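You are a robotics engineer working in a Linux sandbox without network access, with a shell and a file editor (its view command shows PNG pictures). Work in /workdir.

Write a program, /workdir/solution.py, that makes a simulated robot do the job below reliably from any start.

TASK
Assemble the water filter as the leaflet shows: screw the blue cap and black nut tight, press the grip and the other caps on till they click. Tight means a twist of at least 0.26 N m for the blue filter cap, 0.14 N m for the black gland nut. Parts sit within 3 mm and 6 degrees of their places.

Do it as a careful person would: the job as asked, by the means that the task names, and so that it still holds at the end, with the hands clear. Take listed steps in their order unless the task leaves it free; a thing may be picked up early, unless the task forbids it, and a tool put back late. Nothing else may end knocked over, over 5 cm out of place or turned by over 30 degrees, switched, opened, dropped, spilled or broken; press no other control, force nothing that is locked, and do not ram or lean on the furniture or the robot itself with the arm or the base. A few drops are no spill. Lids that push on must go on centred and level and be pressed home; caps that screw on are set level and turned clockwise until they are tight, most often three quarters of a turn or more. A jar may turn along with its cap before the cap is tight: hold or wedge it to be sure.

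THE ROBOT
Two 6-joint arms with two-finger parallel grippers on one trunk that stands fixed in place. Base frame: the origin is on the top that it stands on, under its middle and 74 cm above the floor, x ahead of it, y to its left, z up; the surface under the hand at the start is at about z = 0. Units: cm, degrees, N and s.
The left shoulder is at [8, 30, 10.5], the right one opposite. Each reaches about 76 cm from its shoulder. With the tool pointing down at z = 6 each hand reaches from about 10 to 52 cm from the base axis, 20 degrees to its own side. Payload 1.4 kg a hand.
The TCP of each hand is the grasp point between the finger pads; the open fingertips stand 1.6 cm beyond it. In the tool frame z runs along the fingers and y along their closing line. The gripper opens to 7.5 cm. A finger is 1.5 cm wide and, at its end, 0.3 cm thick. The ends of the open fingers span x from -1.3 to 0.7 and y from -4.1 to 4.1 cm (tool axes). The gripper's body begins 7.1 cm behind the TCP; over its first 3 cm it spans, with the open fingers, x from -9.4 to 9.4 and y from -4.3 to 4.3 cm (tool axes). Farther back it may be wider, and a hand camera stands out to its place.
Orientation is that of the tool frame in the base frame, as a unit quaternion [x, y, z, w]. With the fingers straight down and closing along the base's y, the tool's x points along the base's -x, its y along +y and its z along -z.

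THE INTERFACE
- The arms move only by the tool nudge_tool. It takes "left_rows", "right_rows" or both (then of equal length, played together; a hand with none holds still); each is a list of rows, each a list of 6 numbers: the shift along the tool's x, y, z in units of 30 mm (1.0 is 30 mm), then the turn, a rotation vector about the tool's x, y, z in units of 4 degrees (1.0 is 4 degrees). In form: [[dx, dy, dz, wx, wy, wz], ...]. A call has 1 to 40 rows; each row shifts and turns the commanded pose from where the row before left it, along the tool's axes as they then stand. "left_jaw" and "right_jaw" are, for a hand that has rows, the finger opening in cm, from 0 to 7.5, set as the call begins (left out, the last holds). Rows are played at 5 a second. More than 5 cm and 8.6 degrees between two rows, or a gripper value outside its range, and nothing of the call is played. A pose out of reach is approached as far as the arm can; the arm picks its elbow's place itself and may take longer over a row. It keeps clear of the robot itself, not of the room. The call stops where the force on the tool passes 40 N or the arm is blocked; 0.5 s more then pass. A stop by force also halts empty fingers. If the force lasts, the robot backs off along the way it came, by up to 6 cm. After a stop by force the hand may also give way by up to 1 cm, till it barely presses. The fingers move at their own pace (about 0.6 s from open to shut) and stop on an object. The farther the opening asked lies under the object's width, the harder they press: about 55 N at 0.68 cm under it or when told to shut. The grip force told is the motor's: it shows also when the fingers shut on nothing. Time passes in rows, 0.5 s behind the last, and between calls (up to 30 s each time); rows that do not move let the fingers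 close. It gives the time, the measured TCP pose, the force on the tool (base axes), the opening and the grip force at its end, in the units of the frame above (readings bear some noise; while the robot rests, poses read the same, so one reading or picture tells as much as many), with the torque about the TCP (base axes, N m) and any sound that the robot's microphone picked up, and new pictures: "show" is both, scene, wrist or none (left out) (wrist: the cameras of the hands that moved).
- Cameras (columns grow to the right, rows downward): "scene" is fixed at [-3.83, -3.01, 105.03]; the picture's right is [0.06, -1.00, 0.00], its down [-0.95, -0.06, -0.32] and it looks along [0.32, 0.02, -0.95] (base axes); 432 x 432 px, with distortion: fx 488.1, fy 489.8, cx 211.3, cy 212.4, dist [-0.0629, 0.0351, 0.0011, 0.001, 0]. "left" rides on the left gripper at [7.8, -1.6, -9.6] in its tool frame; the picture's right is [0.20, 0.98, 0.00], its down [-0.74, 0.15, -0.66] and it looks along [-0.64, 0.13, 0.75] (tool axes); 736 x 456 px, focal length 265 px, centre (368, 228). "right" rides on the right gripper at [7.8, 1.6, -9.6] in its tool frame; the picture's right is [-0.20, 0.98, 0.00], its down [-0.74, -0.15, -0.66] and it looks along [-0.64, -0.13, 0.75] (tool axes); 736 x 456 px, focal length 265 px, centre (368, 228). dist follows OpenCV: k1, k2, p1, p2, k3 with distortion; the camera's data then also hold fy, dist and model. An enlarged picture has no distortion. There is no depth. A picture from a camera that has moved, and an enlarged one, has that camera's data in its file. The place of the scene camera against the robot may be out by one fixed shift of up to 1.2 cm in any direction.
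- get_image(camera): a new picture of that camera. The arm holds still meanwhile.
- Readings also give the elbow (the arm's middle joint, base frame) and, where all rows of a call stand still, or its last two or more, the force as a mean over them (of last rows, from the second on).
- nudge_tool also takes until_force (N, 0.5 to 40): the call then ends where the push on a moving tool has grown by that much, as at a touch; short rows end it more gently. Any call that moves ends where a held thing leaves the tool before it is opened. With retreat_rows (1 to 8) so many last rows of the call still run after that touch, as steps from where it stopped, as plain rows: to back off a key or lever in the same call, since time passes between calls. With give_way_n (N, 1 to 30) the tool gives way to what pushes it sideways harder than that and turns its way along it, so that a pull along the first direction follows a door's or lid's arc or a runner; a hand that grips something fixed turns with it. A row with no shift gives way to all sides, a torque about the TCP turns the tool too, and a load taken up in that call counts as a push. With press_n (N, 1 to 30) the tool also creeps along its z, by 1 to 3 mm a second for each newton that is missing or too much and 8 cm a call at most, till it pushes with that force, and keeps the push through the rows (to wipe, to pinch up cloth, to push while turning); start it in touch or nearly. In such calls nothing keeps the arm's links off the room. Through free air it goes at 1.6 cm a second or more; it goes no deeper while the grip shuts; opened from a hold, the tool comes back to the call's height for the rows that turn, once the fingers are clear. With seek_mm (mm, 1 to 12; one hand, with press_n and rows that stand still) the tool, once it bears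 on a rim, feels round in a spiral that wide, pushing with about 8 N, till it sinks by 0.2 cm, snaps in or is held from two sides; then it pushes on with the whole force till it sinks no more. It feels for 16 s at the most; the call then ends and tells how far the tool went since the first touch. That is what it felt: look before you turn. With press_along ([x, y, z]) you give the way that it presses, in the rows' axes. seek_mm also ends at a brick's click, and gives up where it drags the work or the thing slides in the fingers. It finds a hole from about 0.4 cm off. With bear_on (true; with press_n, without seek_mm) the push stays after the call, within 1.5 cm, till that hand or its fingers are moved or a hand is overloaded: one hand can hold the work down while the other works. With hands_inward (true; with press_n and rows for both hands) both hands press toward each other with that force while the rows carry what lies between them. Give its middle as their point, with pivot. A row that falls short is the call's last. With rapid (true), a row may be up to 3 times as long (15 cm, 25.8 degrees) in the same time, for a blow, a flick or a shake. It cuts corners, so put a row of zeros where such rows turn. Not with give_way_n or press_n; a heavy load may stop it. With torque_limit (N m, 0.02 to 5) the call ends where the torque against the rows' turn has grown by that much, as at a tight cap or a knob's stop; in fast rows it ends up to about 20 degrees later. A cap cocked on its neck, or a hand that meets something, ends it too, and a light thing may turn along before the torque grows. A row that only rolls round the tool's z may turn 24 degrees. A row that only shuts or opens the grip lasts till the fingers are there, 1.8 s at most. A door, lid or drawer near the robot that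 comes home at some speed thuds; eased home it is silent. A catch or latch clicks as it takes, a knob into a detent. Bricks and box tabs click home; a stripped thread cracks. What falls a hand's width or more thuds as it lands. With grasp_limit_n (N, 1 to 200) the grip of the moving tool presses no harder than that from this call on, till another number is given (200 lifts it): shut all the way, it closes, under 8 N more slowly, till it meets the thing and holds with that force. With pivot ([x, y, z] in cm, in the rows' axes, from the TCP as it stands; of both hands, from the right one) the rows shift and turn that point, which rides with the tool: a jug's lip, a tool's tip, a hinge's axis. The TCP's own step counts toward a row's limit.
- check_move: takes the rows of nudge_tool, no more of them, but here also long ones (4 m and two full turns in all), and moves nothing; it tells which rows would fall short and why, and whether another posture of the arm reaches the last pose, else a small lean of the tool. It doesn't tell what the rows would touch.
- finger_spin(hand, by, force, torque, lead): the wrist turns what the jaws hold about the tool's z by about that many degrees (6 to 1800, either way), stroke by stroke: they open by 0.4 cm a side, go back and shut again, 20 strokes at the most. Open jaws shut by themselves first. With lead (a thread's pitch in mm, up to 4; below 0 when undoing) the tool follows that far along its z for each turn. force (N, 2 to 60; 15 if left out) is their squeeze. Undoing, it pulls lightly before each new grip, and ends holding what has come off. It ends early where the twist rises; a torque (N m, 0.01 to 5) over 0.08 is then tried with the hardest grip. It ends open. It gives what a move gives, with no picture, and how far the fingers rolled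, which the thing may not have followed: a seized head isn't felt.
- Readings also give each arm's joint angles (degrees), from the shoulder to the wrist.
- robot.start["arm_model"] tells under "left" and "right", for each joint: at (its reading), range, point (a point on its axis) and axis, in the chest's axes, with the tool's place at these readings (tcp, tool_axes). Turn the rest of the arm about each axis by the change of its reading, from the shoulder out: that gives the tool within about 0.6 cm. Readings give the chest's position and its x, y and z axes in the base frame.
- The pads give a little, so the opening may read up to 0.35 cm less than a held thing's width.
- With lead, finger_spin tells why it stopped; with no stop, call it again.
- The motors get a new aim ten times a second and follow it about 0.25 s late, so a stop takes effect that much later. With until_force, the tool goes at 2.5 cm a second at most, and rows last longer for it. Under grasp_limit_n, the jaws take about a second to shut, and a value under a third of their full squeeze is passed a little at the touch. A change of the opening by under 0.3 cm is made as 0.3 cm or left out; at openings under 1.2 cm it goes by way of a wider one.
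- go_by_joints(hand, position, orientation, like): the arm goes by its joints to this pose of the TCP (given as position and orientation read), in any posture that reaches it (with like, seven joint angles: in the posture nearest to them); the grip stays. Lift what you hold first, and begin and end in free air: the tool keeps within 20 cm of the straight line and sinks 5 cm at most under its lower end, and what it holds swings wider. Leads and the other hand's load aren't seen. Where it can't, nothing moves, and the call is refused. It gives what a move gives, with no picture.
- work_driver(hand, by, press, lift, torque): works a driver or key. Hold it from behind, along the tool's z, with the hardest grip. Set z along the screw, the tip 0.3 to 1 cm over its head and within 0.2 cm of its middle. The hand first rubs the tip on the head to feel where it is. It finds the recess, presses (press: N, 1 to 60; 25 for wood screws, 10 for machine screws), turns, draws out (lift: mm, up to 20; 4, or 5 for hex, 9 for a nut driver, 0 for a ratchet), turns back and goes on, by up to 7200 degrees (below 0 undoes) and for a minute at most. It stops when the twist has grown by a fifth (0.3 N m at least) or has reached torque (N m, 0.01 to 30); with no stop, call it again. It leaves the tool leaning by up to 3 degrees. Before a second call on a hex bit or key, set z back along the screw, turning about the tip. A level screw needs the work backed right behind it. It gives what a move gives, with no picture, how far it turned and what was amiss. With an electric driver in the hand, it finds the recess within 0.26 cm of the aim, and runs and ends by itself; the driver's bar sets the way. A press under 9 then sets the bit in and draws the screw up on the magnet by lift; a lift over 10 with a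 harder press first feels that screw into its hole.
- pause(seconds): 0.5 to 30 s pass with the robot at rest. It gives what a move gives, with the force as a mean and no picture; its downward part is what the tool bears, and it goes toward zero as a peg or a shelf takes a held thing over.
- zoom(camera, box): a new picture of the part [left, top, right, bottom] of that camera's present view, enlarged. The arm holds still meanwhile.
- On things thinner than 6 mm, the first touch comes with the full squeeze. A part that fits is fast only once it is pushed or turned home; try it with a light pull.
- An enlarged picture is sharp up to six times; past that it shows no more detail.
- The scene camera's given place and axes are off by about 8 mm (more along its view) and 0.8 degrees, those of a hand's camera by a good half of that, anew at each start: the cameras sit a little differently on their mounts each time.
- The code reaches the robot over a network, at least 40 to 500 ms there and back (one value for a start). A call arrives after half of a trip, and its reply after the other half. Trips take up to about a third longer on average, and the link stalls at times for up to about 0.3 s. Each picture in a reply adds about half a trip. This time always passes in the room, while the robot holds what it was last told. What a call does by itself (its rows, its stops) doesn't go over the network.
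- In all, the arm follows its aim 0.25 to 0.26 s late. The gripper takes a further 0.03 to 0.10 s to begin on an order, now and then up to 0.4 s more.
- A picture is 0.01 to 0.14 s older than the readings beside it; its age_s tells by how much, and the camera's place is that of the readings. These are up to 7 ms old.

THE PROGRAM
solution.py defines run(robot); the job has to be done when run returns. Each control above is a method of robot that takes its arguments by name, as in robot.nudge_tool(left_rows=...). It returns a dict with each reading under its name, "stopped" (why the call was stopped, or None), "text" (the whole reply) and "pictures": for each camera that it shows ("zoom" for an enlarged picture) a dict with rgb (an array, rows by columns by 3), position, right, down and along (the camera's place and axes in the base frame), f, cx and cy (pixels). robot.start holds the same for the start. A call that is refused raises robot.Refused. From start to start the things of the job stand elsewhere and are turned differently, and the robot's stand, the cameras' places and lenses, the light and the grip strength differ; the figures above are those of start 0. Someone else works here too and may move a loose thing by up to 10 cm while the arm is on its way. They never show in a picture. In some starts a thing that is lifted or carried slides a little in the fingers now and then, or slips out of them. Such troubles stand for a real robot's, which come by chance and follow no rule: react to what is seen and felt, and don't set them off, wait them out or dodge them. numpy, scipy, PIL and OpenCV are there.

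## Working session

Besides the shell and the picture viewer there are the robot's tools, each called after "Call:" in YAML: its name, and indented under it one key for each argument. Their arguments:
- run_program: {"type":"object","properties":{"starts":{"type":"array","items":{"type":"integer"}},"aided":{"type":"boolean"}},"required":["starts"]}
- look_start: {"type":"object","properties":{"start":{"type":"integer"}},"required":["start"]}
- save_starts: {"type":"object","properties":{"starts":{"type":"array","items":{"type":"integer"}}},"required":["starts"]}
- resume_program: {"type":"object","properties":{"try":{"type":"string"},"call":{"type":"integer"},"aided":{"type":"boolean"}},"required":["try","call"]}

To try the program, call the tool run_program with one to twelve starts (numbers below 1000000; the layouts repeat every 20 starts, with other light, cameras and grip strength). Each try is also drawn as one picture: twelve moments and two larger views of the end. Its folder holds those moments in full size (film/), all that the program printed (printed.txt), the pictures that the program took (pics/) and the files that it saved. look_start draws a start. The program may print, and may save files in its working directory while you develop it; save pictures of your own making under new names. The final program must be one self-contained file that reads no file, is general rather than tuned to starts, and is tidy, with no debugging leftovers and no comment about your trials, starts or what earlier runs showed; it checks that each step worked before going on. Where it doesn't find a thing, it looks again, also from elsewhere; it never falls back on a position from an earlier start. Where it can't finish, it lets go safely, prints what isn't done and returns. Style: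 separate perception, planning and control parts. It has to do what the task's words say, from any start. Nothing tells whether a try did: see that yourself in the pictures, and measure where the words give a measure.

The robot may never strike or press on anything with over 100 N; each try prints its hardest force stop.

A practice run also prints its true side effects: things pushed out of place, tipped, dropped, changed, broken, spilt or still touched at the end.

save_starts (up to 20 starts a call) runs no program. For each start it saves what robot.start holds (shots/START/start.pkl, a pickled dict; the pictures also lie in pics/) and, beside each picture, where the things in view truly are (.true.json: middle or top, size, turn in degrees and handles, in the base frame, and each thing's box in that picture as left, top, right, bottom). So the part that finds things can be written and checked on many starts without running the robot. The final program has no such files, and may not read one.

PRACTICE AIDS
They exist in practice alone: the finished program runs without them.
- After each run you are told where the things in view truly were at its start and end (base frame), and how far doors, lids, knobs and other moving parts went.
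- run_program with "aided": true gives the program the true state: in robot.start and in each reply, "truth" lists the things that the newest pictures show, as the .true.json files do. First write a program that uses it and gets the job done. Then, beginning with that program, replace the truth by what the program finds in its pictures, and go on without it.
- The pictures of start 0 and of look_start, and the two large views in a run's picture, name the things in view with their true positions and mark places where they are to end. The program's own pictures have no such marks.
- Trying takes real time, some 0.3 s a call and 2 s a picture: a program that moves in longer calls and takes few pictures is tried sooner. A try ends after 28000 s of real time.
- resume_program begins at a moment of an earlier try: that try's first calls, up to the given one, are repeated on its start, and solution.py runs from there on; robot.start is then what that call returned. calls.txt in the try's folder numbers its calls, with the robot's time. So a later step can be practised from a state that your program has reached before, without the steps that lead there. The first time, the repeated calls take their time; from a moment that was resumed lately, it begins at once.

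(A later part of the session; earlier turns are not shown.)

```bash
cd /workdir && cat src/c_vision.py
```

```text
from src.a_geom import *  # DEV
# =====================================================================================================================
# PERCEPTION: pictures, and fitting shapes to their edges
# =====================================================================================================================

TURNS = 8


def colour_labels(rgb, gains):
    """Names the colour of each pixel, after the camera's cast is taken out."""
    smooth = cv2.GaussianBlur(rgb.astype(np.float32), (0, 0), 0.8) * np.float32(gains) / 255
    hue, sat, val = cv2.split(cv2.cvtColor(smooth, cv2.COLOR_RGB2HSV))
    hue = np.where(hue > 300, hue - 360, hue)
    labels = np.full(hue.shape, GREY, np.uint8)
    lit = val > 0.07
    for colour, low, high, least in ((GREEN, 85, 190, 0.09), (WOOD, 20, 65, 0.2), (BLUE, 200, 245, 0.42),
                                     (RED, -20, 12, 0.4), (ORANGE, 12, 32, 0.68), (YELLOW, 42, 66, 0.58)):
        labels[lit & (hue >= low) & (hue < high) & (sat > least)] = colour
    return labels


class View:
    """A picture with the pose T of its camera (x to the right, y down, z ahead)."""

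    def __init__(self, picture, T, gains=(1, 1, 1)):
        self.rgb = np.asarray(picture["rgb"])
        self.f, self.centre = picture["f"], np.array([picture["cx"], picture["cy"]]) - 0.5
        self.size = np.array(self.rgb.shape[1::-1])
        self.T = T
        self.labels = colour_labels(self.rgb, gains)
        self.tone = cv2.GaussianBlur(np.sqrt(self.rgb.astype(np.float32) + 12), (0, 0), 0.8)
        self._edge_distance = None

    @property
    def eye(self):
        return self.T[:3, 3]

    def project(self, points):
        q = apply(inv(self.T), points)
        return q[..., :2] / np.maximum(q[..., 2:], 1e-3) * self.f + self.centre

    def rays(self, pixels):
        q = (np.asarray(pixels, float) - self.centre) / self.f
        return unit(np.concatenate([q, np.ones_like(q[..., :1])], -1)) @ self.T[:3, :3].T

    def on_level(self, pixels, z):
        rays = self.rays(pixels)
        return self.eye + rays * ((z - self.eye[2]) / np.minimum(rays[..., 2:], -1e-3))

    def inside(self, pixels, margin=3):
        return np.all((pixels >= margin) & (pixels <= self.size - 1 - margin), axis=-1)

    def flow(self, points):
        """How each point's pixel moves with the point (n x 2 x 3)."""
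        q = apply(inv(self.T), points)
        J = np.zeros((len(q), 2, 3))
        J[:, 0, 0] = J[:, 1, 1] = 1
        J[:, :, 2] = -q[:, :2] / q[:, 2:]
        return J @ self.T[:3, :3].T * (self.f / q[:, 2])[:, None, None]

    def lookup(self, image, pixels, layer=None):
        u = np.clip((pixels[..., 0] + 0.5).astype(int), 0, self.size[0] - 1)
        v = np.clip((pixels[..., 1] + 0.5).astype(int), 0, self.size[1] - 1)
        return image[v, u] if layer is None else image[layer, v, u]

    def edge_distance(self):
        """For each of TURNS directions, the distance of each pixel from an edge that faces that way."""
        if self._edge_distance is None:
            tone = cv2.GaussianBlur(self.tone, (0, 0), 0.7)
            gx, gy = cv2.Sobel(tone, cv2.CV_32F, 1, 0) / 8, cv2.Sobel(tone, cv2.CV_32F, 0, 1) / 8
            edges = cv2.Canny((gx * 1000).astype(np.int16), (gy * 1000).astype(np.int16), 70, 140, L2gradient=True) > 0
            facing = np.arctan2(2 * (gx * gy).sum(2), (gx * gx - gy * gy).sum(2)) * TURNS / (2 * math.pi)
            self._edge_distance = np.stack([
                np.minimum(cv2.distanceTransform(
                    np.uint8(~(edges & (np.abs((facing - k + TURNS / 2) % TURNS - TURNS / 2) < 0.95))), cv2.DIST_L2, 3),
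                    60) * 4 for k in range(TURNS)]).astype(np.uint8)
        return self._edge_distance


def alike(seen, meant):
    """Whether a pixel's label is what a surface of the colour `meant` shows."""
    return (seen == meant) | ((meant == DARK) & (seen == GREY)) | ((meant == CREAM) & ((seen == WOOD) | (seen == GREY)))


class Outline:
    """The edges of some things that a view should show, where the other things don't hide them."""

    def __init__(self, view, things, others, about, spacing=5.0):
        points, tangents, smooth = [], [], []
        for thing in things:
            eye = apply(inv(thing.T), view.eye)
            for solid in thing.solids:
                p, t, s = solid.edges(eye, spacing * max(norm(solid.centre - eye), 8) / view.f)
                points.append(apply(thing.T, p)), tangents.append(t @ thing.T[:3, :3].T), smooth.append(s)
        points, tangents, smooth = (np.concatenate(c) for c in (points, tangents, smooth))
        keep = view.inside(view.project(points)) & ((points - view.eye) @ view.T[:3, 2] > 2)
        points, tangents, smooth = points[keep], tangents[keep], smooth[keep]
        pixels, flow = view.project(points), view.flow(points)
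        normals = unit(np.einsum("nij,nj->ni", flow, tangents))[:, ::-1] * (1, -1)
        depth = np.linalg.norm(points - view.eye, axis=1)
        beside = np.array([-3.0, -0.5, 0.5, 3.0])[:, None, None] * normals + pixels
        far, colour, which = (a.reshape(4, -1) for a in cast(things + others, view.eye, view.rays(beside.reshape(-1, 2))))
        slack = 0.08 + 2 * depth / view.f
        nearest, farthest = far[1:3].min(0), far[1:3].max(0)
        keep = (farthest > depth - slack) & ~((which >= len(things)) & (far < depth - 0.5)).any(0)
        keep &= (nearest < depth + 3 * slack) & (~smooth | (farthest > depth + 0.5))
        self.points, self.pixels, self.normals = points[keep], pixels[keep], normals[keep]
        self.colours = colour[1:3, keep]
        self.border = (farthest > depth + 0.3)[keep] | (self.colours[0] != self.colours[1])
        arms = self.points - about
        self.flow = np.concatenate([flow[keep], np.cross(arms[:, None], flow[keep])], axis=2)
        self.view = view

    def __len__(self):
        return len(self.points)

    def colour_step(self, pixels, normals, colours, reach):
        """+1 where the colours on both sides of an edge are as meant, -1 where they are swapped."""
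        before, after = (self.view.lookup(self.view.labels, pixels + s * reach * normals) for s in (-1, 1))
        return (alike(before, colours[0]) * 1.0 - alike(after, colours[0]) + alike(after, colours[1])
                - alike(before, colours[1])) / np.maximum((colours != OTHER).sum(0), 1)

    def score(self, twists, width, most=260):
        """How well the picture bears out the outline, for each of many twists."""
        pick = np.linspace(0, len(self) - 1, min(most, len(self))).astype(int)
        normals = self.normals[pick]
        pixels = self.pixels[pick] + (twists @ self.flow[pick].reshape(-1, 6).T).reshape(len(twists), -1, 2)
        layer = np.round(np.arctan2(normals[:, 1], normals[:, 0]) * TURNS / math.pi).astype(int) % TURNS
        near = np.exp(-0.5 * (np.arange(256) / 4 / width) ** 2)[self.view.lookup(self.view.edge_distance(), pixels, layer)]
        step = self.colour_step(pixels, normals, self.colours[:, pick], 1 + 1.5 * width)
        return ((near * np.where(self.border[pick], 1, 0.6) + step) * self.view.inside(pixels, 0)).sum(1) * len(self) / len(pick)

    def measure(self, width):
        """For each point: how far along its normal the picture's edge lies, and how clear that edge is."""
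        reach = math.ceil(2.5 * width + 1.5)
        offsets = np.arange(-reach, reach + 0.1, 0.5)
        lines = self.pixels[:, None] + offsets[:, None] * self.normals[:, None]
        across = self.normals[:, None, ::-1] * (1, -1)
        tone = sum(cv2.remap(self.view.tone, (lines + s * across).astype(np.float32), None, cv2.INTER_LINEAR,
                             borderMode=cv2.BORDER_REPLICATE) for s in (-1.2, 0, 1.2)) / 3
        slope = np.linalg.norm(tone[:, 2:] - tone[:, :-2], axis=2)
        left, mid, right = slope[:, :-2], slope[:, 1:-1], slope[:, 2:]
        places = offsets[2:-2] + 0.25 * (right - left) / np.maximum(2 * mid - left - right, 1e-6)
        clear = np.where((mid > left) & (mid >= right), np.clip((mid - 0.08) / (mid + 0.35), 0, 1), 0)
        step = self.colour_step(lines[:, 2:-2], self.normals[:, None], self.colours[:, :, None], 2.0)
        clear = clear * (1 + 0.7 * step)
        best = np.argmax(clear * np.exp(-0.5 * (offsets[2:-2] / (1.3 * width)) ** 2), axis=1)
        rows = np.arange(len(self))
        clear = clear[rows, best]
        return np.where(clear > 0, places[rows, best], 0), clear


class Fit:
    """Moves things, all as one, till their edges lie on those of one or more views."""

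    def __init__(self, things, scenes, about, prior):
        self.things, self.scenes = things, scenes
        self.about, self.prior = np.asarray(about, float), prior
        self.twist = np.zeros(6)
        self.cov = prior
        self.support, self.count, self.score = 0.0, 0, -math.inf

    @property
    def motion(self):
        return twisted(np.eye(4), self.twist, self.about)

    @property
    def T(self):
        return self.motion @ self.things[0].T

    def outlines(self, spacing=5.0):
        moved = [thing.at(self.motion @ thing.T) for thing in self.things]
        found = (Outline(view, moved, others, self.about + self.twist[:3], spacing) for view, others in self.scenes)
        return [outline for outline in found if len(outline)]

    def advance(self, step):
        self.twist = np.r_[self.twist[:3] + step[:3], rotvec(rot(step[3:]) @ rot(self.twist[3:]))]

    def search(self, seed=0, samples=700):
        """Looks for the best match anywhere within the prior, from coarse to fine."""
        rng = np.random.default_rng(seed)
        cov, stiffness = self.prior * 1.3, np.linalg.inv(self.prior)
        for _ in range(7):
            outlines = self.outlines(7.0)
            if not outlines:
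                break
            flow = np.concatenate([np.einsum("ni,nij->nj", o.normals, o.flow) for o in outlines])
            width = max(1.2, 0.4 * math.sqrt(np.median(np.einsum("ni,ij,nj->n", flow, cov, flow))))
            steps = rng.standard_normal((samples, 6)) @ np.linalg.cholesky(cov + 1e-12 * np.eye(6)).T
            steps[0] = 0
            total = steps + self.twist
            scores = sum(o.score(steps, width) for o in outlines) / len(flow)
            order = np.argsort(0.006 * np.einsum("ni,ij,nj->n", total, stiffness, total) - scores)
            elite = steps[order[:samples // 25]]
            middle = np.average(elite, axis=0, weights=1 / np.arange(1, len(elite) + 1))
            cov = 0.15 * cov + (elite - middle).T @ (elite - middle) / len(elite)
            self.advance(middle)
            if width <= 1.2:
                break
        return self

    def refine(self, widths=(2.5, 1.8, 1.2, 1.0)):
        """Pulls the outline onto the nearest edges."""
        stiffness = np.linalg.inv(self.prior)
        for width in widths:
            outlines = self.outlines()
            if not outlines:
                self.support, self.count = 0.0, 0
                break
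            J = np.concatenate([np.einsum("ni,nij->nj", o.normals, o.flow) for o in outlines])
            miss, clear = (np.concatenate(c) for c in zip(*(o.measure(width) for o in outlines)))
            step = np.zeros(6)
            for scale in (1.0, 0.7, 0.5, 0.5):
                weight = clear / (1 + ((miss - J @ step) / (scale * width + 0.2)) ** 2) ** 2 / max(1.0, len(J) / 60)
                H = J.T @ (J * weight[:, None]) * 4 + stiffness
                step = np.linalg.solve(H, J.T @ (weight * miss) * 4 - stiffness @ self.twist)
            self.advance(step)
            border = np.concatenate([o.border for o in outlines])
            held = (np.abs(miss - J @ step) < 1.2) & (clear > 0.15)
            self.cov, self.count = np.linalg.inv(H), int(held.sum())
            self.support = float(np.average(held, weights=np.where(border, 1, 0.4)))
            self.score = sum(o.score(step[None], 1.2)[0] for o in outlines) / len(J)
        return self
```

```bash
cd /workdir && cat src/d_arm.py src/e_motion.py src/f_look.py
```

```text
from src.c_vision import *  # DEV
from src.b_shapes import *  # DEV
# =====================================================================================================================
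# KINEMATICS, and what the pictures teach about the arm's errors
# =====================================================================================================================

JOINTS = [0, 1, 3, 4, 5, 6]


def read_pose(reply, side):
    return pose(reply[side + "_position"], Rotation.from_quat(reply[side + "_orientation"]).as_matrix())


def camera_pose(picture):
    axes = np.c_[picture["right"], picture["down"], picture["along"]]
    return pose(picture["position"], Rotation.from_matrix(axes).as_matrix())


class Chain:
    """The arm as its motors read it, in the base frame. Every method takes many postures at once."""

    def __init__(self, start, side):
        model = start["arm_model"][side]
        chest = pose(start["chest position"], np.array(start["chest axes"]).T)
        self.home, self.limits = (np.radians(np.array(model[key])[JOINTS]) for key in ("at", "range"))
        self.points = apply(chest, np.array(model["point"])[JOINTS])
        self.axes = unit(np.array(model["axis"])[JOINTS] @ chest[:3, :3].T)
        self.tool = chest @ pose(model["tcp"], Rotation.from_matrix(np.array(model["tool_axes"]).T).as_matrix())
        self.cross = np.cross(np.eye(3), self.axes[:, None])
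        (self.straight_tool,), (axes,), (points,) = self.forward(np.zeros((1, 6)))
        self.straight_points, self.wrist_sign = [*points[:4], np.r_[points[5, 0], points[4, 1:]]], np.sign(axes[4, 0])

    def forward(self, q):
        """The tool's pose, and each joint's axis and a point on it."""
        R, p = np.tile(np.eye(3), (len(q), 1, 1)), np.zeros((len(q), 3))
        axes, points = np.empty((2, len(q), 6, 3))
        for k, K in enumerate(self.cross):
            axes[:, k], points[:, k] = R @ self.axes[k], R @ self.points[k] + p
            turn = (q[:, k] - self.home[k])[:, None, None]
            R = R @ (np.eye(3) + np.sin(turn) * K + (1 - np.cos(turn)) * K @ K)
            p = points[:, k] - R @ self.points[k]
        T = np.tile(np.eye(4), (len(q), 1, 1))
        T[:, :3, :3], T[:, :3, 3] = R, p
        return T @ self.tool, axes, points

    def solve(self, goals):
        """The postures that reach the goals, joint limits aside, and how far the elbow is from its dead points."""
        motion = goals @ inv(self.straight_tool)
        base, shoulder, elbow, hinge, wrist = self.straight_points
        place = motion[:, :3, :3] @ wrist + motion[:, :3, 3] - base
        yaw, sign = np.arctan2(place[:, 1], place[:, 0]), self.wrist_sign
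        R = Rotation.from_rotvec(-yaw[:, None] * UP).as_matrix() @ motion[:, :3, :3]
        pitch, bend = np.arctan2(sign * R[:, 0, 1], sign * R[:, 2, 1]), np.arccos(np.clip(R[:, 1, 1], -1, 1))
        roll = np.arctan2(sign * R[:, 1, 0], -sign * R[:, 1, 2])
        upper, fore, last, rise = (complex(v[2], v[0]) for v in (elbow - shoulder, hinge - elbow, wrist - hinge, shoulder - base))
        span = place[:, 2] + 1j * np.hypot(place[:, 0], place[:, 1]) - rise - last * np.exp(1j * pitch)
        cosine = (np.abs(span) ** 2 - abs(upper) ** 2 - abs(fore) ** 2) / (2 * abs(upper * fore))
        fold = np.arccos(np.clip(cosine, -1, 1)) - np.angle(fore / upper)
        lift = np.angle(span / (upper + fore * np.exp(1j * fold)))
        q = np.c_[yaw * np.sign(self.axes[0, 2]), lift, fold, pitch - lift - fold, bend, roll]
        T, axes, points = self.forward(q)
        turn = np.cross(T[:, :3, :3], goals[:, :3, :3], axis=1).sum(2) / 2
        J = np.concatenate([np.cross(axes, T[:, None, :3, 3] - points), 25 * axes], axis=2)
        miss = np.c_[goals[:, :3, 3] - T[:, :3, 3], 25 * turn]
        q += np.linalg.solve(J @ J.swapaxes(1, 2) + 0.5 * np.eye(6), J @ miss[..., None])[..., 0]
        return (q + math.pi) % (2 * math.pi) - math.pi, (np.arccos(np.minimum(np.abs(cosine), 1)) - 12 * DEG) / 3

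    def leeway(self, q):
        return np.minimum(q - self.limits[:, 0], self.limits[:, 1] - q).min(-1)


class Arm:
    """One arm: its readings, and a Kalman filter over the errors between them and the hand's true pose.

    The errors are joint offsets, sag of four joints under the arm's weight, a twist of the base, a fixed twist of the
    tool, and a twist of the tool that holds only near the present posture."""

    OFFSET, SAG, BASE, TOOL, LOCAL = slice(0, 6), slice(6, 10), slice(10, 16), slice(16, 22), slice(22, 28)
    LOCAL_SPREAD = np.r_[[0.09] * 3, [0.2 * DEG] * 3]

    def __init__(self, start, side):
        self.side, self.chain = side, Chain(start, side)
        self.work = np.eye(4)
        self.errors = np.zeros(28)
        self.errors[self.SAG] = np.array([0.06, 0.12, 0.22, 0.35]) * DEG
        self.errors[14] = -0.8 * DEG
        self.doubt = np.diag(np.r_[np.array([0.8, 0.7, 1.0, 1.8, 2.0, 3.6, 0.04, 0.06, 0.08, 0.25]) * DEG, [0.7] * 3,
                                   [0.5 * DEG] * 3, [0.25] * 3, [0.4 * DEG] * 3, self.LOCAL_SPREAD] ** 2)
        self.told_mount = inv(read_pose(start, side)) @ camera_pose(start["pictures"][side])
        self.mount_count = 1
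        self.mount = self.told_mount
        self.gains = np.ones(3)
        self.held = None
        self.q = self.chain.home
        self.read(start)
        self.aim = self.reading

    def read(self, reply):
        self.gap, self.force = reply[self.side + "_finger_gap"], np.array(reply[self.side + "_force"])
        self.grip, self.torque = reply[self.side + "_finger_force"], np.array(reply[self.side + "_torque"])
        self.note(read_pose(reply, self.side))
        if self.side in reply["pictures"]:
            self.mount_count += 1
            seen = inv(self.reading) @ camera_pose(reply["pictures"][self.side])
            step = twist_between(self.told_mount, seen) / self.mount_count
            self.told_mount = twisted(self.told_mount, step, self.told_mount[:3, 3])

    def note(self, reading):
        q = self.chain.solve(reading[None])[0][0]
        keep = np.ones(28)
        keep[self.LOCAL] = math.exp(-norm((q - self.q) * [1, 1, 1, 1, 0.7, 0.5]) / 0.9 - 0.01)
        self.errors *= keep
        self.doubt *= np.outer(keep, keep)
        self.doubt[self.LOCAL, self.LOCAL] += np.diag((1 - keep[self.LOCAL] ** 2) * self.LOCAL_SPREAD ** 2)
        self.reading, self.q = reading, q
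        self.T = self.true_poses(q[None])[0]

    def bend(self, q, errors):
        T, axes, points = self.chain.forward(q)
        masses = np.stack([(points[:, 1] + points[:, 2]) / 2, (points[:, 2] + points[:, 3]) / 2,
                           0.4 * T[:, :3, 3] + 0.6 * points[:, 4]], axis=1)
        weights = np.array([[1.2, 1, 1.2], [0, 1, 1.2], [0, 0, 1.2], [0, 0, 1.2]]) * 0.098
        torque = np.einsum("njmi,nji,jm->nj", np.cross(UP, masses[:, None] - points[:, 1:5, None]), axes[:, 1:5], weights)
        return errors[self.OFFSET] + np.pad(torque * errors[self.SAG], ((0, 0), (1, 1)))

    def ends(self, errors):
        return (self.work @ twisted(np.eye(4), errors[self.BASE], self.chain.points[0]),
                twisted(np.eye(4), errors[self.TOOL] + errors[self.LOCAL], np.zeros(3)))

    def true_poses(self, q, errors=None):
        errors = self.errors if errors is None else errors
        base, tool = self.ends(errors)
        return base @ self.chain.forward(q + self.bend(q, errors))[0] @ tool

    def postures(self, goals):
        """The readings at which the hand truly has these poses, and how far each is from a joint limit."""
        base, tool = self.ends(self.errors)
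        bent, reach = self.chain.solve(inv(base) @ np.asarray(goals) @ inv(tool))
        q = bent - self.bend(bent - self.errors[self.OFFSET], self.errors)
        return q, np.minimum(reach, self.chain.leeway(q))

    def sensitivity(self):
        return np.array([twist_between(self.T, self.true_poses(self.q[None], self.errors + 1e-4 * e)[0]) * 1e4
                         for e in np.eye(28)]).T

    def pose_doubt(self):
        H = self.sensitivity()
        return H @ self.doubt @ H.T

    def learn(self, seen, prior, posterior):
        """Takes in a pose of the hand that was fitted to a picture, starting from the present pose with that prior."""
        information = np.linalg.inv(posterior) - np.linalg.inv(prior) + 1e-6 * np.eye(6)
        noise = np.linalg.inv(information) + spread(0.02, 0.05)
        pull = np.linalg.solve(information, np.linalg.solve(prior, twist_between(self.T, seen)))
        before = self.errors.copy()
        for _ in range(3):
            H = self.sensitivity()
            gain = self.doubt @ H.T @ np.linalg.inv(H @ self.doubt @ H.T + noise)
            self.errors = before + gain @ (twist_between(self.T, seen) + pull + H @ (self.errors - before))
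            self.T = self.true_poses(self.q[None])[0]
        self.doubt = self.doubt - gain @ H @ self.doubt
        self.doubt = (self.doubt + self.doubt.T) / 2

    def hand(self):
        return Thing(hand_solids(self.gap) + [PALM], self.T)

    def balls(self, q, gap=None, load=True):
        """Balls (n x m x 4) that cover the forearm, the hand and what it holds, at each of n postures."""
        local = hand_balls(self.side, self.gap if gap is None else gap)
        if load and self.held is not None:
            local = np.vstack([local, self.held.balls_in_hand()])
        base, tool = self.ends(self.errors)
        T, _, points = self.chain.forward(q + self.bend(q, self.errors))
        T, points = base @ T @ tool, apply(base, points)
        hand = np.einsum("nij,mj->nmi", T[:, :3, :3], local[:, :3]) + T[:, None, :3, 3]
        links = [points[:, a] + s * (points[:, a + 1] - points[:, a]) for a in (1, 2) for s in (0, 0.2, 0.4, 0.6, 0.8)]
        centres = np.concatenate([np.stack(links + [points[:, 3], points[:, 4]], axis=1), hand], axis=1)
        radii = np.r_[[4.5] * 12, local[:, 3]]
        return np.concatenate([centres, np.broadcast_to(radii[:, None], (len(q), len(radii), 1))], axis=2)
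from src.d_arm import *  # DEV
# =====================================================================================================================
# PLANNING: free paths
# =====================================================================================================================

LIMIT_MARGIN = 1.5 * DEG
UPPER_ARM, FINGERS_FROM = 5, 28


class Trouble(Exception):
    """A step did not work."""


def clearance(balls, things, other=None):
    """The least gap between each row of balls and the things, or the balls of the other arm."""
    moving = balls[:, UPPER_ARM:]
    least = np.full(len(balls), 9.0)
    for thing in things:
        local = apply(inv(thing.T), moving[..., :3])
        for solid in thing.solids:
            near = np.linalg.norm(local - solid.centre, axis=-1) - moving[..., 3] < solid.bound + 4
            if near.any():
                np.minimum.at(least, np.nonzero(near)[0], solid.gap(local[near]) - moving[..., 3][near])
    own = balls[:, 16:, None], balls[:, None, :UPPER_ARM]
    pairs = [own] if other is None else [own, (balls[:, :, None], other[None, None])]
    for a, b in pairs:
        least = np.minimum(least, (np.linalg.norm(a[..., :3] - b[..., :3], axis=-1) - a[..., 3] - b[..., 3]).min((1, 2)))
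    return least


def between(a, b, step=3 * DEG):
    return np.linspace(a, b, max(2, math.ceil(np.abs((b - a) * [1, 1, 1, 0.7, 0.7, 0.5]).max() / step) + 1))


def line(A, B, step=0.5, turn=2 * DEG):
    """Poses on the straight way from A to B, without A."""
    twist = twist_between(A, B)
    n = max(1, math.ceil(max(norm(twist[:3]) / step, norm(twist[3:]) / turn)))
    return np.array([twisted(A, twist * (k + 1) / n, A[:3, 3]) for k in range(n)])


def find_path(arm, goal, things, other, margin=1.5):
    """Postures from the present one to the goal that keep clear of everything, or None."""
    def room(q):
        return clearance(arm.balls(q), things, other)

    ends = np.array([arm.q, goal])
    tight = np.minimum(room(ends) - 0.15, margin)

    def free(a, b):
        q = between(a, b)
        need = np.minimum(margin, (tight + 2.5 * np.abs(q[:, None] - ends).max(2)).min(1))
        return bool(np.all(room(q) >= need))

    if free(*ends):
        return between(*ends)
    rng = np.random.default_rng(0)
    raised = np.array([shifted(T, UP * h) @ pose(R=rot(-Y * p * DEG)) for T in arm.true_poses(ends)
                       for h in (2, 4, 7, 11, 16) for p in (0, 12, 25, 40)])
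    q, leeway = arm.postures(raised)
    mixed = ends[0] + rng.random((260, 1)) * (ends[1] - ends[0]) + rng.normal(size=(260, 6)) * rng.uniform(0.1, 0.7, (260, 1))
    vias = np.vstack([q[leeway > LIMIT_MARGIN], mixed[arm.chain.leeway(mixed) > LIMIT_MARGIN]])
    vias = vias[room(vias) > margin]
    nodes = np.vstack([ends, vias])
    cost = np.linalg.norm((nodes[:, None] - nodes) * [1, 1, 1, 0.8, 0.8, 0.6], axis=2) + 0.15
    checked = set()
    for _ in range(400):
        total, before = dijkstra(cost, indices=0, return_predecessors=True)
        if total[1] > 1e5:
            break
        route = [1]
        while route[-1]:
            route.append(before[route[-1]])
        legs = list(zip(route[:0:-1], route[-2::-1]))
        for leg in legs:
            if leg not in checked and not free(nodes[leg[0]], nodes[leg[1]]):
                cost[leg] = cost[leg[::-1]] = 1e6
                break
            checked.add(leg)
        else:
            return np.vstack([between(nodes[a], nodes[b])[k > 0:] for k, (a, b) in enumerate(legs)])
    return None


# =====================================================================================================================
# CONTROL: the robot's calls
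# =====================================================================================================================

def rows_along(start, poses, step, turn):
    """Rows of nudge_tool that lead through the poses, no longer than step (cm) and turn (degrees)."""
    poses = [start, *poses]
    moves = np.array([twist_between(A, B) for A, B in zip(poses, poses[1:])])
    effort = np.maximum(np.linalg.norm(moves[:, :3], axis=1) / step, np.linalg.norm(moves[:, 3:], axis=1) / (turn * DEG))
    marks = np.r_[0, np.cumsum(effort + 1e-9)]
    pace = np.ones(math.ceil(marks[-1]) + (marks[-1] > 2))
    pace[[0, -1]] = 0.5
    rows, now = [], start
    for mark in np.cumsum(pace) / pace.sum() * marks[-1]:
        k = min(np.searchsorted(marks, mark, side="right"), len(moves)) - 1
        T = twisted(poses[k], moves[k] * (mark - marks[k]) / (marks[k + 1] - marks[k]), poses[k][:3, 3])
        local = inv(now) @ T
        rows.append([*map(float, local[:3, 3] / 3), *map(float, rotvec(local[:3, :3]) / (4 * DEG))])
        now = T
    return rows


STILL = [0.0] * 6


class Rig:
    """Sends the robot's calls and keeps both arms' readings up to date."""

    def __init__(self, robot):
        self.robot = robot
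        self.arms = {side: Arm(robot.start, side) for side in ("left", "right")}
        self.reply = robot.start

    def other(self, arm):
        return self.arms["left" if arm.side == "right" else "right"]

    def call(self, name, **arguments):
        try:
            self.reply = getattr(self.robot, name)(**arguments)
        except self.robot.Refused as refusal:
            raise Trouble(f"the robot refused {name}: {refusal}") from refusal
        if "left_position" in self.reply:
            for arm in self.arms.values():
                arm.read(self.reply)
        return self.reply

    def play(self, arm, rows, jaw=None, **options):
        """Plays rows with one hand. Returns why the call was stopped, or None."""
        if jaw is not None:
            options[arm.side + "_jaw"] = float(np.clip(jaw, 0, 7.5))
        for k in range(0, len(rows), 40):
            stopped = self.call("nudge_tool", **{arm.side + "_rows": rows[k:k + 40]}, **options)["stopped"]
            if stopped:
                return stopped
        return None

    def follow(self, arm, postures, step=4.2, turn=7.6, bearing=False, **options):
        """Plays a path. A hand that is bearing on something goes on from its last aim, not from where it is."""
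        poses = arm.chain.forward(postures)[0]
        stopped = self.play(arm, rows_along(arm.aim if bearing else arm.reading, poses, step, turn), **options)
        arm.aim = arm.reading if stopped else poses[-1]
        return stopped

    def straight(self, arm, goal, step=2.0, turn=5.0, **options):
        """Moves the hand straight to a true pose."""
        q, leeway = arm.postures(line(arm.T, goal, 1.0, 4 * DEG))
        if leeway.min() < min(-0.3 * DEG, arm.chain.leeway(arm.q) - 0.3 * DEG):
            raise Trouble(f"the {arm.side} hand can't reach along its way")
        return self.follow(arm, q, step, turn, **options)

    def picture(self, arm, box=None):
        """A view of the hand's camera, whole or enlarged."""
        if box is None:
            picture = self.call("get_image", camera=arm.side)["pictures"][arm.side]
        else:
            picture = self.call("zoom", camera=arm.side, box=[int(round(b)) for b in box])["pictures"]["zoom"]
        arm.note(camera_pose(picture) @ inv(arm.told_mount))
        return View(picture, arm.T @ arm.mount, arm.gains)
from src.e_motion import *  # DEV
# =====================================================================================================================
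# PLANNING: places to look from
# =====================================================================================================================

FOCAL, PICTURE = 265.0, np.array([736, 456])


def viewpoints(arm, target, distance, elevation, count=1200, seed=0, pixels=((250, 90), (490, 170))):
    """Reachable postures from which the hand's camera has the target in the free part of its picture."""
    rng = np.random.default_rng(seed)
    bearing, rise = rng.uniform(0, 2 * math.pi, count), rng.uniform(*elevation, count) * DEG
    back = np.c_[np.cos(bearing) * np.cos(rise), np.sin(bearing) * np.cos(rise), np.sin(rise)]
    sight = unit(np.c_[(rng.uniform(*pixels, (count, 2)) - PICTURE / 2) / FOCAL, np.ones(count)])
    tilt = np.cross(sight, -back)
    aim = Rotation.from_rotvec(unit(tilt) * np.arccos(np.clip(-(sight * back).sum(1), -1, 1))[:, None])
    cameras = np.tile(np.eye(4), (count, 1, 1))
    cameras[:, :3, :3] = (Rotation.from_rotvec(back * rng.uniform(0, 2 * math.pi, (count, 1))) * aim).as_matrix()
    cameras[:, :3, 3] = target + back * rng.uniform(*distance, (count, 1))
    q, leeway = arm.postures(cameras @ inv(arm.mount))
    return q[leeway > 3 * DEG], cameras[leeway > 3 * DEG]


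def zoom_box(arm, points, pad=1.0, most=5.5):
    """The box of the arm's picture that holds these points with a margin (cm), or None if that is most of it."""
    q = apply(inv(arm.T @ arm.mount), points)
    q[:, 2] = np.maximum(q[:, 2], 2)
    pixels, margin = q[:, :2] / q[:, 2:] * FOCAL + PICTURE / 2, pad * FOCAL / q[:, 2:]
    low, high = np.clip((pixels - margin).min(0), 0, PICTURE), np.clip((pixels + margin).max(0), 0, PICTURE)
    share = max(((high - low) / PICTURE).max(), 1 / most)
    if share > 0.85:
        return None
    corner = np.clip((low + high - share * PICTURE) / 2, 0, (1 - share) * PICTURE)
    return [*corner, *(corner + share * PICTURE)]
```

```bash
cd /workdir && cat src/g_grasp.py src/h_eyes.py src/i_moves.py src/j_skills.py
```

```text
from src.f_look import *  # DEV
# =====================================================================================================================
# PLANNING: grasps
# =====================================================================================================================

PAD = np.array([0, 0, 1.3])
SPINS = np.array([pose(R=rot(UP * a * DEG)) for a in range(0, 360, 10)])
HOVER, STANDOFF, JAW_ROOM, RELEASE_ROOM = 0.7, 4.0, 2.4, 1.0


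def grasp(part, lean, height=None):
    """The part's pose in the tool frame, with the fingers leaning from its axis by so many degrees."""
    R = rot(Y * (math.pi + lean * DEG))
    return pose(PAD - R[:, 2] * (part.grip_at if height is None else height), R)


def grasps(part):
    """Ways to hold a part, each with a cost. A ring is held by its wall, with its hole to either side."""
    if part.wall:
        return [(shifted(grasp(part, lean, 0.5 + abs(lean) / 110), Y * side * (part.radius - part.wall / 2)), abs(lean) / 12)
                for lean in range(-10, 26, 5) for side in (1, -1)]
    return [(grasp(part, lean), abs(lean - 17) / 20) for lean in range(-10, 66, 5)]


def backed_off(T, by):
    """Hand poses drawn back, half along the fingers and half upward."""
    T = np.array(T)
    T[..., :3, 3] += by * unit(UP - T[..., :3, 2])
    return T


def raised(T, by):
    T = np.array(T)
    T[..., 2, 3] += by
    return T


def comfort(arm, ways, gap, things, least=0.12):
    """Rates ways (n x k poses of the hand) by joint leeway and free room; -inf where one isn't passable."""
    score, n = np.full(len(ways), -np.inf), np.arange(len(ways))
    q, leeway = arm.postures(ways[:, 0])
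    room = np.full(len(ways), 9.0)
    for k in range(ways.shape[1]):
        if k:
            q, more = arm.postures(ways[n, k])
            leeway = np.minimum(leeway, more)
        n, q, leeway, room = (a[leeway > 2 * LIMIT_MARGIN] for a in (n, q, leeway, room))
        if not len(n):
            return score
        balls = arm.balls(q, gap, load=False)
        room = np.minimum(room, np.minimum(clearance(balls, things), clearance(balls[:, :FINGERS_FROM], things) - 0.5))
    score[n] = np.where(room > least, np.minimum(leeway / DEG, 15) / 10 + 1.5 * np.minimum(room, 1), -np.inf)
    return score


def release_height(part, in_hand):
    """How low the part's foot can go before the fingertips come down on what takes it."""
    if part.finish != "slide":
        return part.seat
    tips = apply(inv(in_hand), [(0.62, 0, 1.6), (-0.55, 0, 1.6)])[:, 2].min()
    return max(part.seat, part.entry + 0.2 - tips)


def fitting_scores(arm, part, in_hand, things):
    """Rates each spin of the part about its axis for putting it in its place."""
    low = release_height(part, in_hand)
    levels = [low, (low + part.over) / 2, max(part.over, low) + HOVER + 0.8]
    ways = np.stack([pose((*part.site, z)) @ SPINS @ inv(in_hand) for z in levels], axis=1)
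    ways = np.concatenate([ways, backed_off(ways[:, :1], 3.0)], axis=1)
    return comfort(arm, ways, part.width + RELEASE_ROOM, things, 0.05)


def picking_scores(arm, part, T, in_hand, things):
    """Rates each spin about the part's axis for taking it up from the pose T."""
    hands = T @ SPINS @ inv(in_hand)
    ways = np.stack([hands, backed_off(hands, 1.5), backed_off(hands, STANDOFF), raised(hands, 3.0)], axis=1)
    return comfort(arm, ways, min(part.width + JAW_ROOM, 7.5), things), hands


class Plan:
    def __init__(self, score, arm, in_hand, hand, rest=None):
        self.score, self.arm, self.in_hand, self.hand, self.rest = score, arm, in_hand, hand, rest


def direct_plan(arms, part, things):
    """The best grasp with which one hand can both take the part and put it in its place, or None."""
    plans = []
    for arm in arms:
        for in_hand, cost in grasps(part):
            picks, hands = picking_scores(arm, part, part.T, in_hand, things)
            if picks.max() > -np.inf:
                score = picks.max() + fitting_scores(arm, part, in_hand, things).max() - cost
                plans.append(Plan(score, arm, in_hand, hands[picks.argmax()]))
    return max((plan for plan in plans if plan.score > -np.inf), key=lambda plan: plan.score, default=None)
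from src.g_grasp import *  # DEV
# =====================================================================================================================
# PERCEPTION: what is known of the bench, and measuring with the hands' cameras
# =====================================================================================================================

class Bench:
    """Where everything is believed to be, in the work frame."""

    def __init__(self):
        self.parts = leaflet_parts()
        self.furniture = [TABLE]

    def landmarks(self):
        return [BOARD, BODY] + [part.thing() for part in self.parts if part.done]

    def loose(self, without=None):
        return [part.thing() for part in self.parts if part.T is not None and not part.done and part is not without]

    def things(self, without=None):
        return self.furniture + self.landmarks() + self.loose(without)

    def mouth(self, part):
        """The middle of the opening, or of the pin's end, that takes the part."""
        if part.onto is None:
            return np.r_[part.site, part.entry]
        return apply(part.onto.T, UP * part.onto.height)


def best_fit(things, scenes, about, prior, tries=2, enough=0.75):
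    fits = []
    for seed in range(tries):
        fits.append(Fit(things, scenes, about, prior).search(seed).refine())
        if fits[-1].support > enough:
            break
    return max(fits, key=lambda fit: fit.score)


def part_spread(T, shift, tilt):
    """The covariance of a round part's pose: its spin about its own axis is no unknown."""
    cov = spread(shift, (tilt, tilt, 0.01))
    cov[3:, 3:] = T[:3, :3] @ cov[3:, 3:] @ T[:3, :3].T
    return cov


class Eyes:
    def __init__(self, rig, bench):
        self.rig, self.bench = rig, bench

    def hands(self, without=None):
        arms = self.rig.arms.values()
        return [arm.hand() for arm in arms] + [arm.held.thing(arm.T @ arm.held.in_hand) for arm in arms
                                               if arm.held not in (None, without)]

    def find_mount(self, arm):
        """Measures where the camera sits, from the look of its own fingers."""
        fingers = Thing(hand_solids(arm.gap))
        tips = apply(arm.T, [(0, s * (arm.gap / 2 + 1), z) for s in (1, -1) for z in (2.5, -3)])
        views = [self.rig.picture(arm), self.rig.picture(arm, zoom_box(arm, tips, 0.6))]
        for view in views:
            view.T = arm.told_mount
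        scenes = [(view, [Thing([PALM])]) for view in views]
        fit = best_fit([fingers], scenes[:1], np.zeros(3), spread(0.6, 0.5), 5, 1.0)
        fit.scenes = scenes
        fit.refine((4, 3, 2, 1.5, 1.2))
        arm.mount = inv(fit.motion) @ arm.told_mount
        DBG("mount", arm.side, fit)  # DBG
        return fit.support > 0.45

    def locate(self, arm):
        """Takes a whole picture, and learns from the board in it where the hand truly is."""
        view = self.rig.picture(arm)
        prior = arm.pose_doubt() * 1.5 + spread(0.05, 0.1)
        scene = (view, self.bench.furniture + self.bench.loose() + self.hands())
        fit = best_fit(self.bench.landmarks(), [scene], arm.T[:3, 3], prior, 3, 0.7)
        DBG("locate", arm.side, fit)  # DBG
        if fit.support > 0.5 and fit.count > 50:
            arm.learn(inv(fit.motion) @ arm.T, prior, fit.cov)
            view.T = arm.T @ arm.mount
        return view

    def close_up(self, arm, points, pad=0.8):
        return self.rig.picture(arm, zoom_box(arm, points, pad))

    def refit(self, arm, part, view):
        """The fit of a part that should be about where it was."""
        level = angle(part.T[:3, 2], UP) < 3 * DEG
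        prior = part_spread(part.T, (0.4, 0.4, 0.1 if level else 0.4), 0.7 if level else 4)
        fit = best_fit([part.thing()], [(view, self.bench.things(part) + self.hands())], part.middle(), prior, 3)
        DBG("refit", part.name, fit)  # DBG
        return fit

    def in_hand(self, arm, slack):
        """Measures anew how the held part sits in the fingers."""
        part = arm.held
        T = arm.T @ part.in_hand
        view = self.close_up(arm, apply(T, part.corners))
        T = arm.T @ part.in_hand
        turn = frame_change(arm.T[:3, :3] @ grasp(part, 0)[:3, :3])
        prior = turn @ spread((0.25, 0.06, 0.25), (1, 4, 1)) @ turn.T * slack ** 2
        fit = best_fit([part.thing(T)], [(view, self.bench.things() + self.hands(part))], apply(arm.T, PAD), prior, 3)
        DBG("inhand", part.name, fit)  # DBG
        if fit.support > 0.45:
            part.in_hand = inv(arm.T) @ fit.T
        return fit.support > 0.45

    def at_work(self, arms, part, T, hidden=None):
        """Close views of a part at the pose T and of what takes it, each squared with the assembly's own edges."""
        mouth = self.bench.mouth(part)
        reach = 2.6 if part.site == BIG else 1.7
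        rim = mouth + [(x, y, z) for x in (-reach, reach) for y in (-reach, reach) for z in (0, -2.5)]
        corners = apply(T, part.corners)
        points = np.vstack([rim, corners[corners[:, 2] > mouth[2] - 1]])
        views = []
        for arm in arms:
            view = self.close_up(arm, points, 0.5)
            scene = (view, self.bench.furniture + self.bench.loose(part) + self.hands(part) + [part.thing(T)])
            fit = best_fit(self.bench.landmarks(), [scene], mouth, spread(0.12, 0.25))
            DBG("square", arm.side, fit)  # DBG
            if fit.support > 0.35:
                view.T = inv(fit.motion) @ view.T
            views.append(view)
        return [(view, self.bench.things(part) + self.hands(part)) for view in views]

    def compare(self, holder, watchers, slack=1.0):
        """Measures the held part against what takes it, from all these cameras. Returns its pose, or None."""
        part = holder.held
        scenes = self.at_work([holder] + watchers, part, holder.T @ part.in_hand)
        T = holder.T @ part.in_hand
        fit = best_fit([part.thing(T)], scenes, apply(holder.T, PAD), part_spread(T, 0.2 * slack, 2 * slack), 3, 0.7)
        DBG("compare", part.name, fit)  # DBG
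        if fit.support < 0.4:
            return None
        part.in_hand = inv(holder.T) @ fit.T
        return fit.T

    def inspect(self, arms, part, guess):
        """Measures a part that was put in its place and let go. Returns its pose, or None."""
        scenes = self.at_work(arms, part, guess)
        shown = apply(guess, UP * part.height * 0.8)
        fit = best_fit([part.thing(guess)], scenes, shown, part_spread(guess, (0.15, 0.15, 0.5), 1.5), 4, 0.7)
        DBG("inspect", part.name, fit)  # DBG
        return fit.T if fit.support > 0.4 else None
from src.h_eyes import *  # DEV
# =====================================================================================================================
# CONTROL: getting about
# =====================================================================================================================

PARKED = np.radians([0, -15, 95, 65, 90, 0])


class Mover:
    def __init__(self, rig, bench, eyes):
        self.rig, self.bench, self.eyes = rig, bench, eyes

    def other_balls(self, arm):
        other = self.rig.other(arm)
        return other.balls(other.q[None])[0]

    def travel(self, arm, q, shoo=True):
        """Takes the arm to a posture round all that is in the way. Returns whether it found a way."""
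        other = self.rig.other(arm)
        if shoo and clearance(arm.balls(q[None]), [], self.other_balls(arm))[0] < 4:
            self.park(other)
        path = find_path(arm, q, self.bench.things(), self.other_balls(arm))
        if path is None:
            return shoo and self.park(other) and self.travel(arm, q, False)
        pace = (4.2, 7.6) if arm.held is None else (3.0, 6.0)
        stopped = self.rig.follow(arm, path, *pace)
        if stopped or np.abs(arm.q - q).max() > 5 * DEG:
            raise Trouble(f"the {arm.side} arm was held up on its way: {stopped}")
        return True

    def go(self, arm, T):
        q, leeway = arm.postures(T[None])
        if leeway[0] < 0 or not self.travel(arm, q[0]):
            raise Trouble(f"the {arm.side} arm finds no way")

    def park(self, arm):
        return np.abs(arm.q - PARKED).max() < 3 * DEG or self.travel(arm, PARKED, False)

    def settle(self, arm, goal, point, tolerance=0.07, tries=3):
        """Moves straight to the goal, and takes up what friction leaves over at a point of the tool."""
        for _ in range(tries):
            self.rig.straight(arm, goal, 1.0, 3.0)
            miss = twist_between(arm.T, goal, apply(arm.T, point))
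            LOG("settle", miss[:3], miss[3:] / DEG, arm.force)  # DBG
            if norm(miss[:3]) < tolerance and norm(miss[3:]) < 0.8 * DEG:
                break

    def look_at(self, arm, target, distance, elevation, cost=None, keep_off=None, without=None):
        """Takes the arm to where its camera has a free view of the target."""
        q, cameras = viewpoints(arm, target, distance, elevation, 4000, len(self.rig.reply["text"]))
        camera = arm.T @ arm.mount
        seen = apply(inv(camera), target)
        if (distance[0] < norm(seen) < distance[1] and norm(seen[:2] / seen[2] - (0, -0.35)) < 0.45
                and elevation[0] < 90 - angle(camera[:3, 3] - target, UP) / DEG < elevation[1]):
            q, cameras = np.vstack([q, arm.q]), np.vstack([cameras, camera[None]])
        costs = 0.25 * np.abs(q - arm.q).sum(1) - 0.5 * np.all(q == arm.q, axis=1)
        costs += 0 if cost is None else cost(cameras[:, :3, 3])
        screens = self.bench.things(without) + [self.rig.other(arm).hand()]
        for k in np.argsort(costs)[:150]:
            balls, eye = arm.balls(q[k][None]), cameras[k, :3, 3]
            if clearance(balls, self.bench.things(), keep_off)[0] < 2.5:
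                continue
            if cast(screens, eye, unit(target - eye)[None])[0][0] < norm(target - eye) - 3.2:
                continue
            if np.all(q[k] == arm.q) or self.travel(arm, q[k], keep_off is None):
                return True
        return False
from src.i_moves import *  # DEV
# =====================================================================================================================
# CONTROL: taking a part and putting it in its place
# =====================================================================================================================

def aligned(T, foot, axis=UP):
    """The pose of a round part nearest to T that has this foot and axis."""
    return pose(foot, rot(swing(T[:3, 2], axis)) @ T[:3, :3])


class Fitter:
    def __init__(self, robot):
        self.rig, self.bench = Rig(robot), Bench()
        self.eyes = Eyes(self.rig, self.bench)
        self.mover = Mover(self.rig, self.bench, self.eyes)
        self.arms = list(self.rig.arms.values())

    def jaw(self, arm, opening, **options):
        self.rig.play(arm, [STILL] * 2, opening, **options)

    def take(self, part, plan):
        arm = plan.arm
        self.mover.go(arm, backed_off(plan.hand, STANDOFF))
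        self.jaw(arm, part.width + JAW_ROOM)
        self.eyes.locate(arm)
        fit = self.eyes.refit(arm, part, self.eyes.close_up(arm, apply(part.T, part.corners), 1.3))
        if fit.support < 0.5:
            raise Trouble(f"the {part.name} isn't where it was")
        part.T = fit.T
        hand = aligned(plan.hand @ plan.in_hand, part.T[:3, 3], part.T[:3, 2]) @ inv(plan.in_hand)
        self.mover.settle(arm, hand, PAD, 0.1)
        self.rig.play(arm, [STILL] * 6, 0)
        LOG("gripped", arm.gap, arm.grip, arm.force)  # DBG
        if abs(arm.gap - part.width + 0.15) > 0.6:
            raise Trouble(f"the fingers missed the {part.name}")
        part.in_hand, arm.held, part.T = inv(arm.T) @ part.T, part, None
        self.rig.straight(arm, raised(arm.T, 3.0), 0.8)
        self.eyes.in_hand(arm, 1.0)
        LOG("lifted", arm.gap, arm.grip, twist_between(plan.in_hand, aligned(plan.in_hand, part.in_hand[:3, 3], part.in_hand[:3, 2]), PAD))  # DBG

    def bring(self, arm):
        part = arm.held
        scores = fitting_scores(arm, part, part.in_hand, self.bench.things())
        if scores.max() == -np.inf:
            raise Trouble(f"the {part.name} can't be put in as it is held")
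        mouth = self.bench.mouth(part)
        over = pose((*mouth[:2], part.over + HOVER)) @ SPINS[scores.argmax()] @ inv(part.in_hand)
        self.mover.go(arm, raised(over, 0.8))
        self.eyes.locate(arm)
        return self.watch(arm, mouth)

    def watch(self, arm, mouth):
        """Brings the other hand's camera to where it sees the work from the side."""
        watcher = self.rig.other(arm)
        own = unit(((arm.T @ arm.mount)[:3, 3] - mouth)[:2])
        low = raised(arm.T, mouth[2] - 2 - apply(arm.T, PAD)[2])
        sweep = arm.balls(arm.postures(np.array([arm.T, low, backed_off(arm.T, 3)]))[0]).reshape(-1, 4)
        if not self.mover.look_at(watcher, mouth + UP, (17, 30), (8, 40), lambda eyes: 3 * (
                unit((eyes - mouth)[:, :2]) @ own) ** 2 + 0.04 * np.linalg.norm(eyes - mouth, axis=1), sweep):
            return []
        self.eyes.locate(watcher)
        return [watcher]

    def put_foot(self, arm, foot, **options):
        part = arm.held
        self.mover.settle(arm, aligned(arm.T @ part.in_hand, foot) @ inv(part.in_hand), part.in_hand[:3, 3], **options)

    def line_up(self, arm, watchers, z):
        part = arm.held
        foot = np.r_[self.bench.mouth(part)[:2], z]
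        for attempt in range(5):
            self.put_foot(arm, foot)
            T = self.eyes.compare(arm, watchers, 1.5 if attempt == 0 else 0.7)
            if T is None:
                raise Trouble(f"the {part.name} can't be seen in the hand")
            LOG("line_up", T[:3, 3] - foot, swing(UP, T[:3, 2]) / DEG)  # DBG
            if norm((T[:3, 3] - foot)[:2]) < 0.08 and angle(T[:3, 2], UP) < 1.0 * DEG:
                return

    def let_go(self, arm):
        part, T = arm.held, arm.T @ arm.held.in_hand
        self.rig.play(arm, [STILL] * 4, part.width + RELEASE_ROOM)
        arm.held, part.T = None, T
        self.rig.straight(arm, backed_off(arm.T, 3.0))
```

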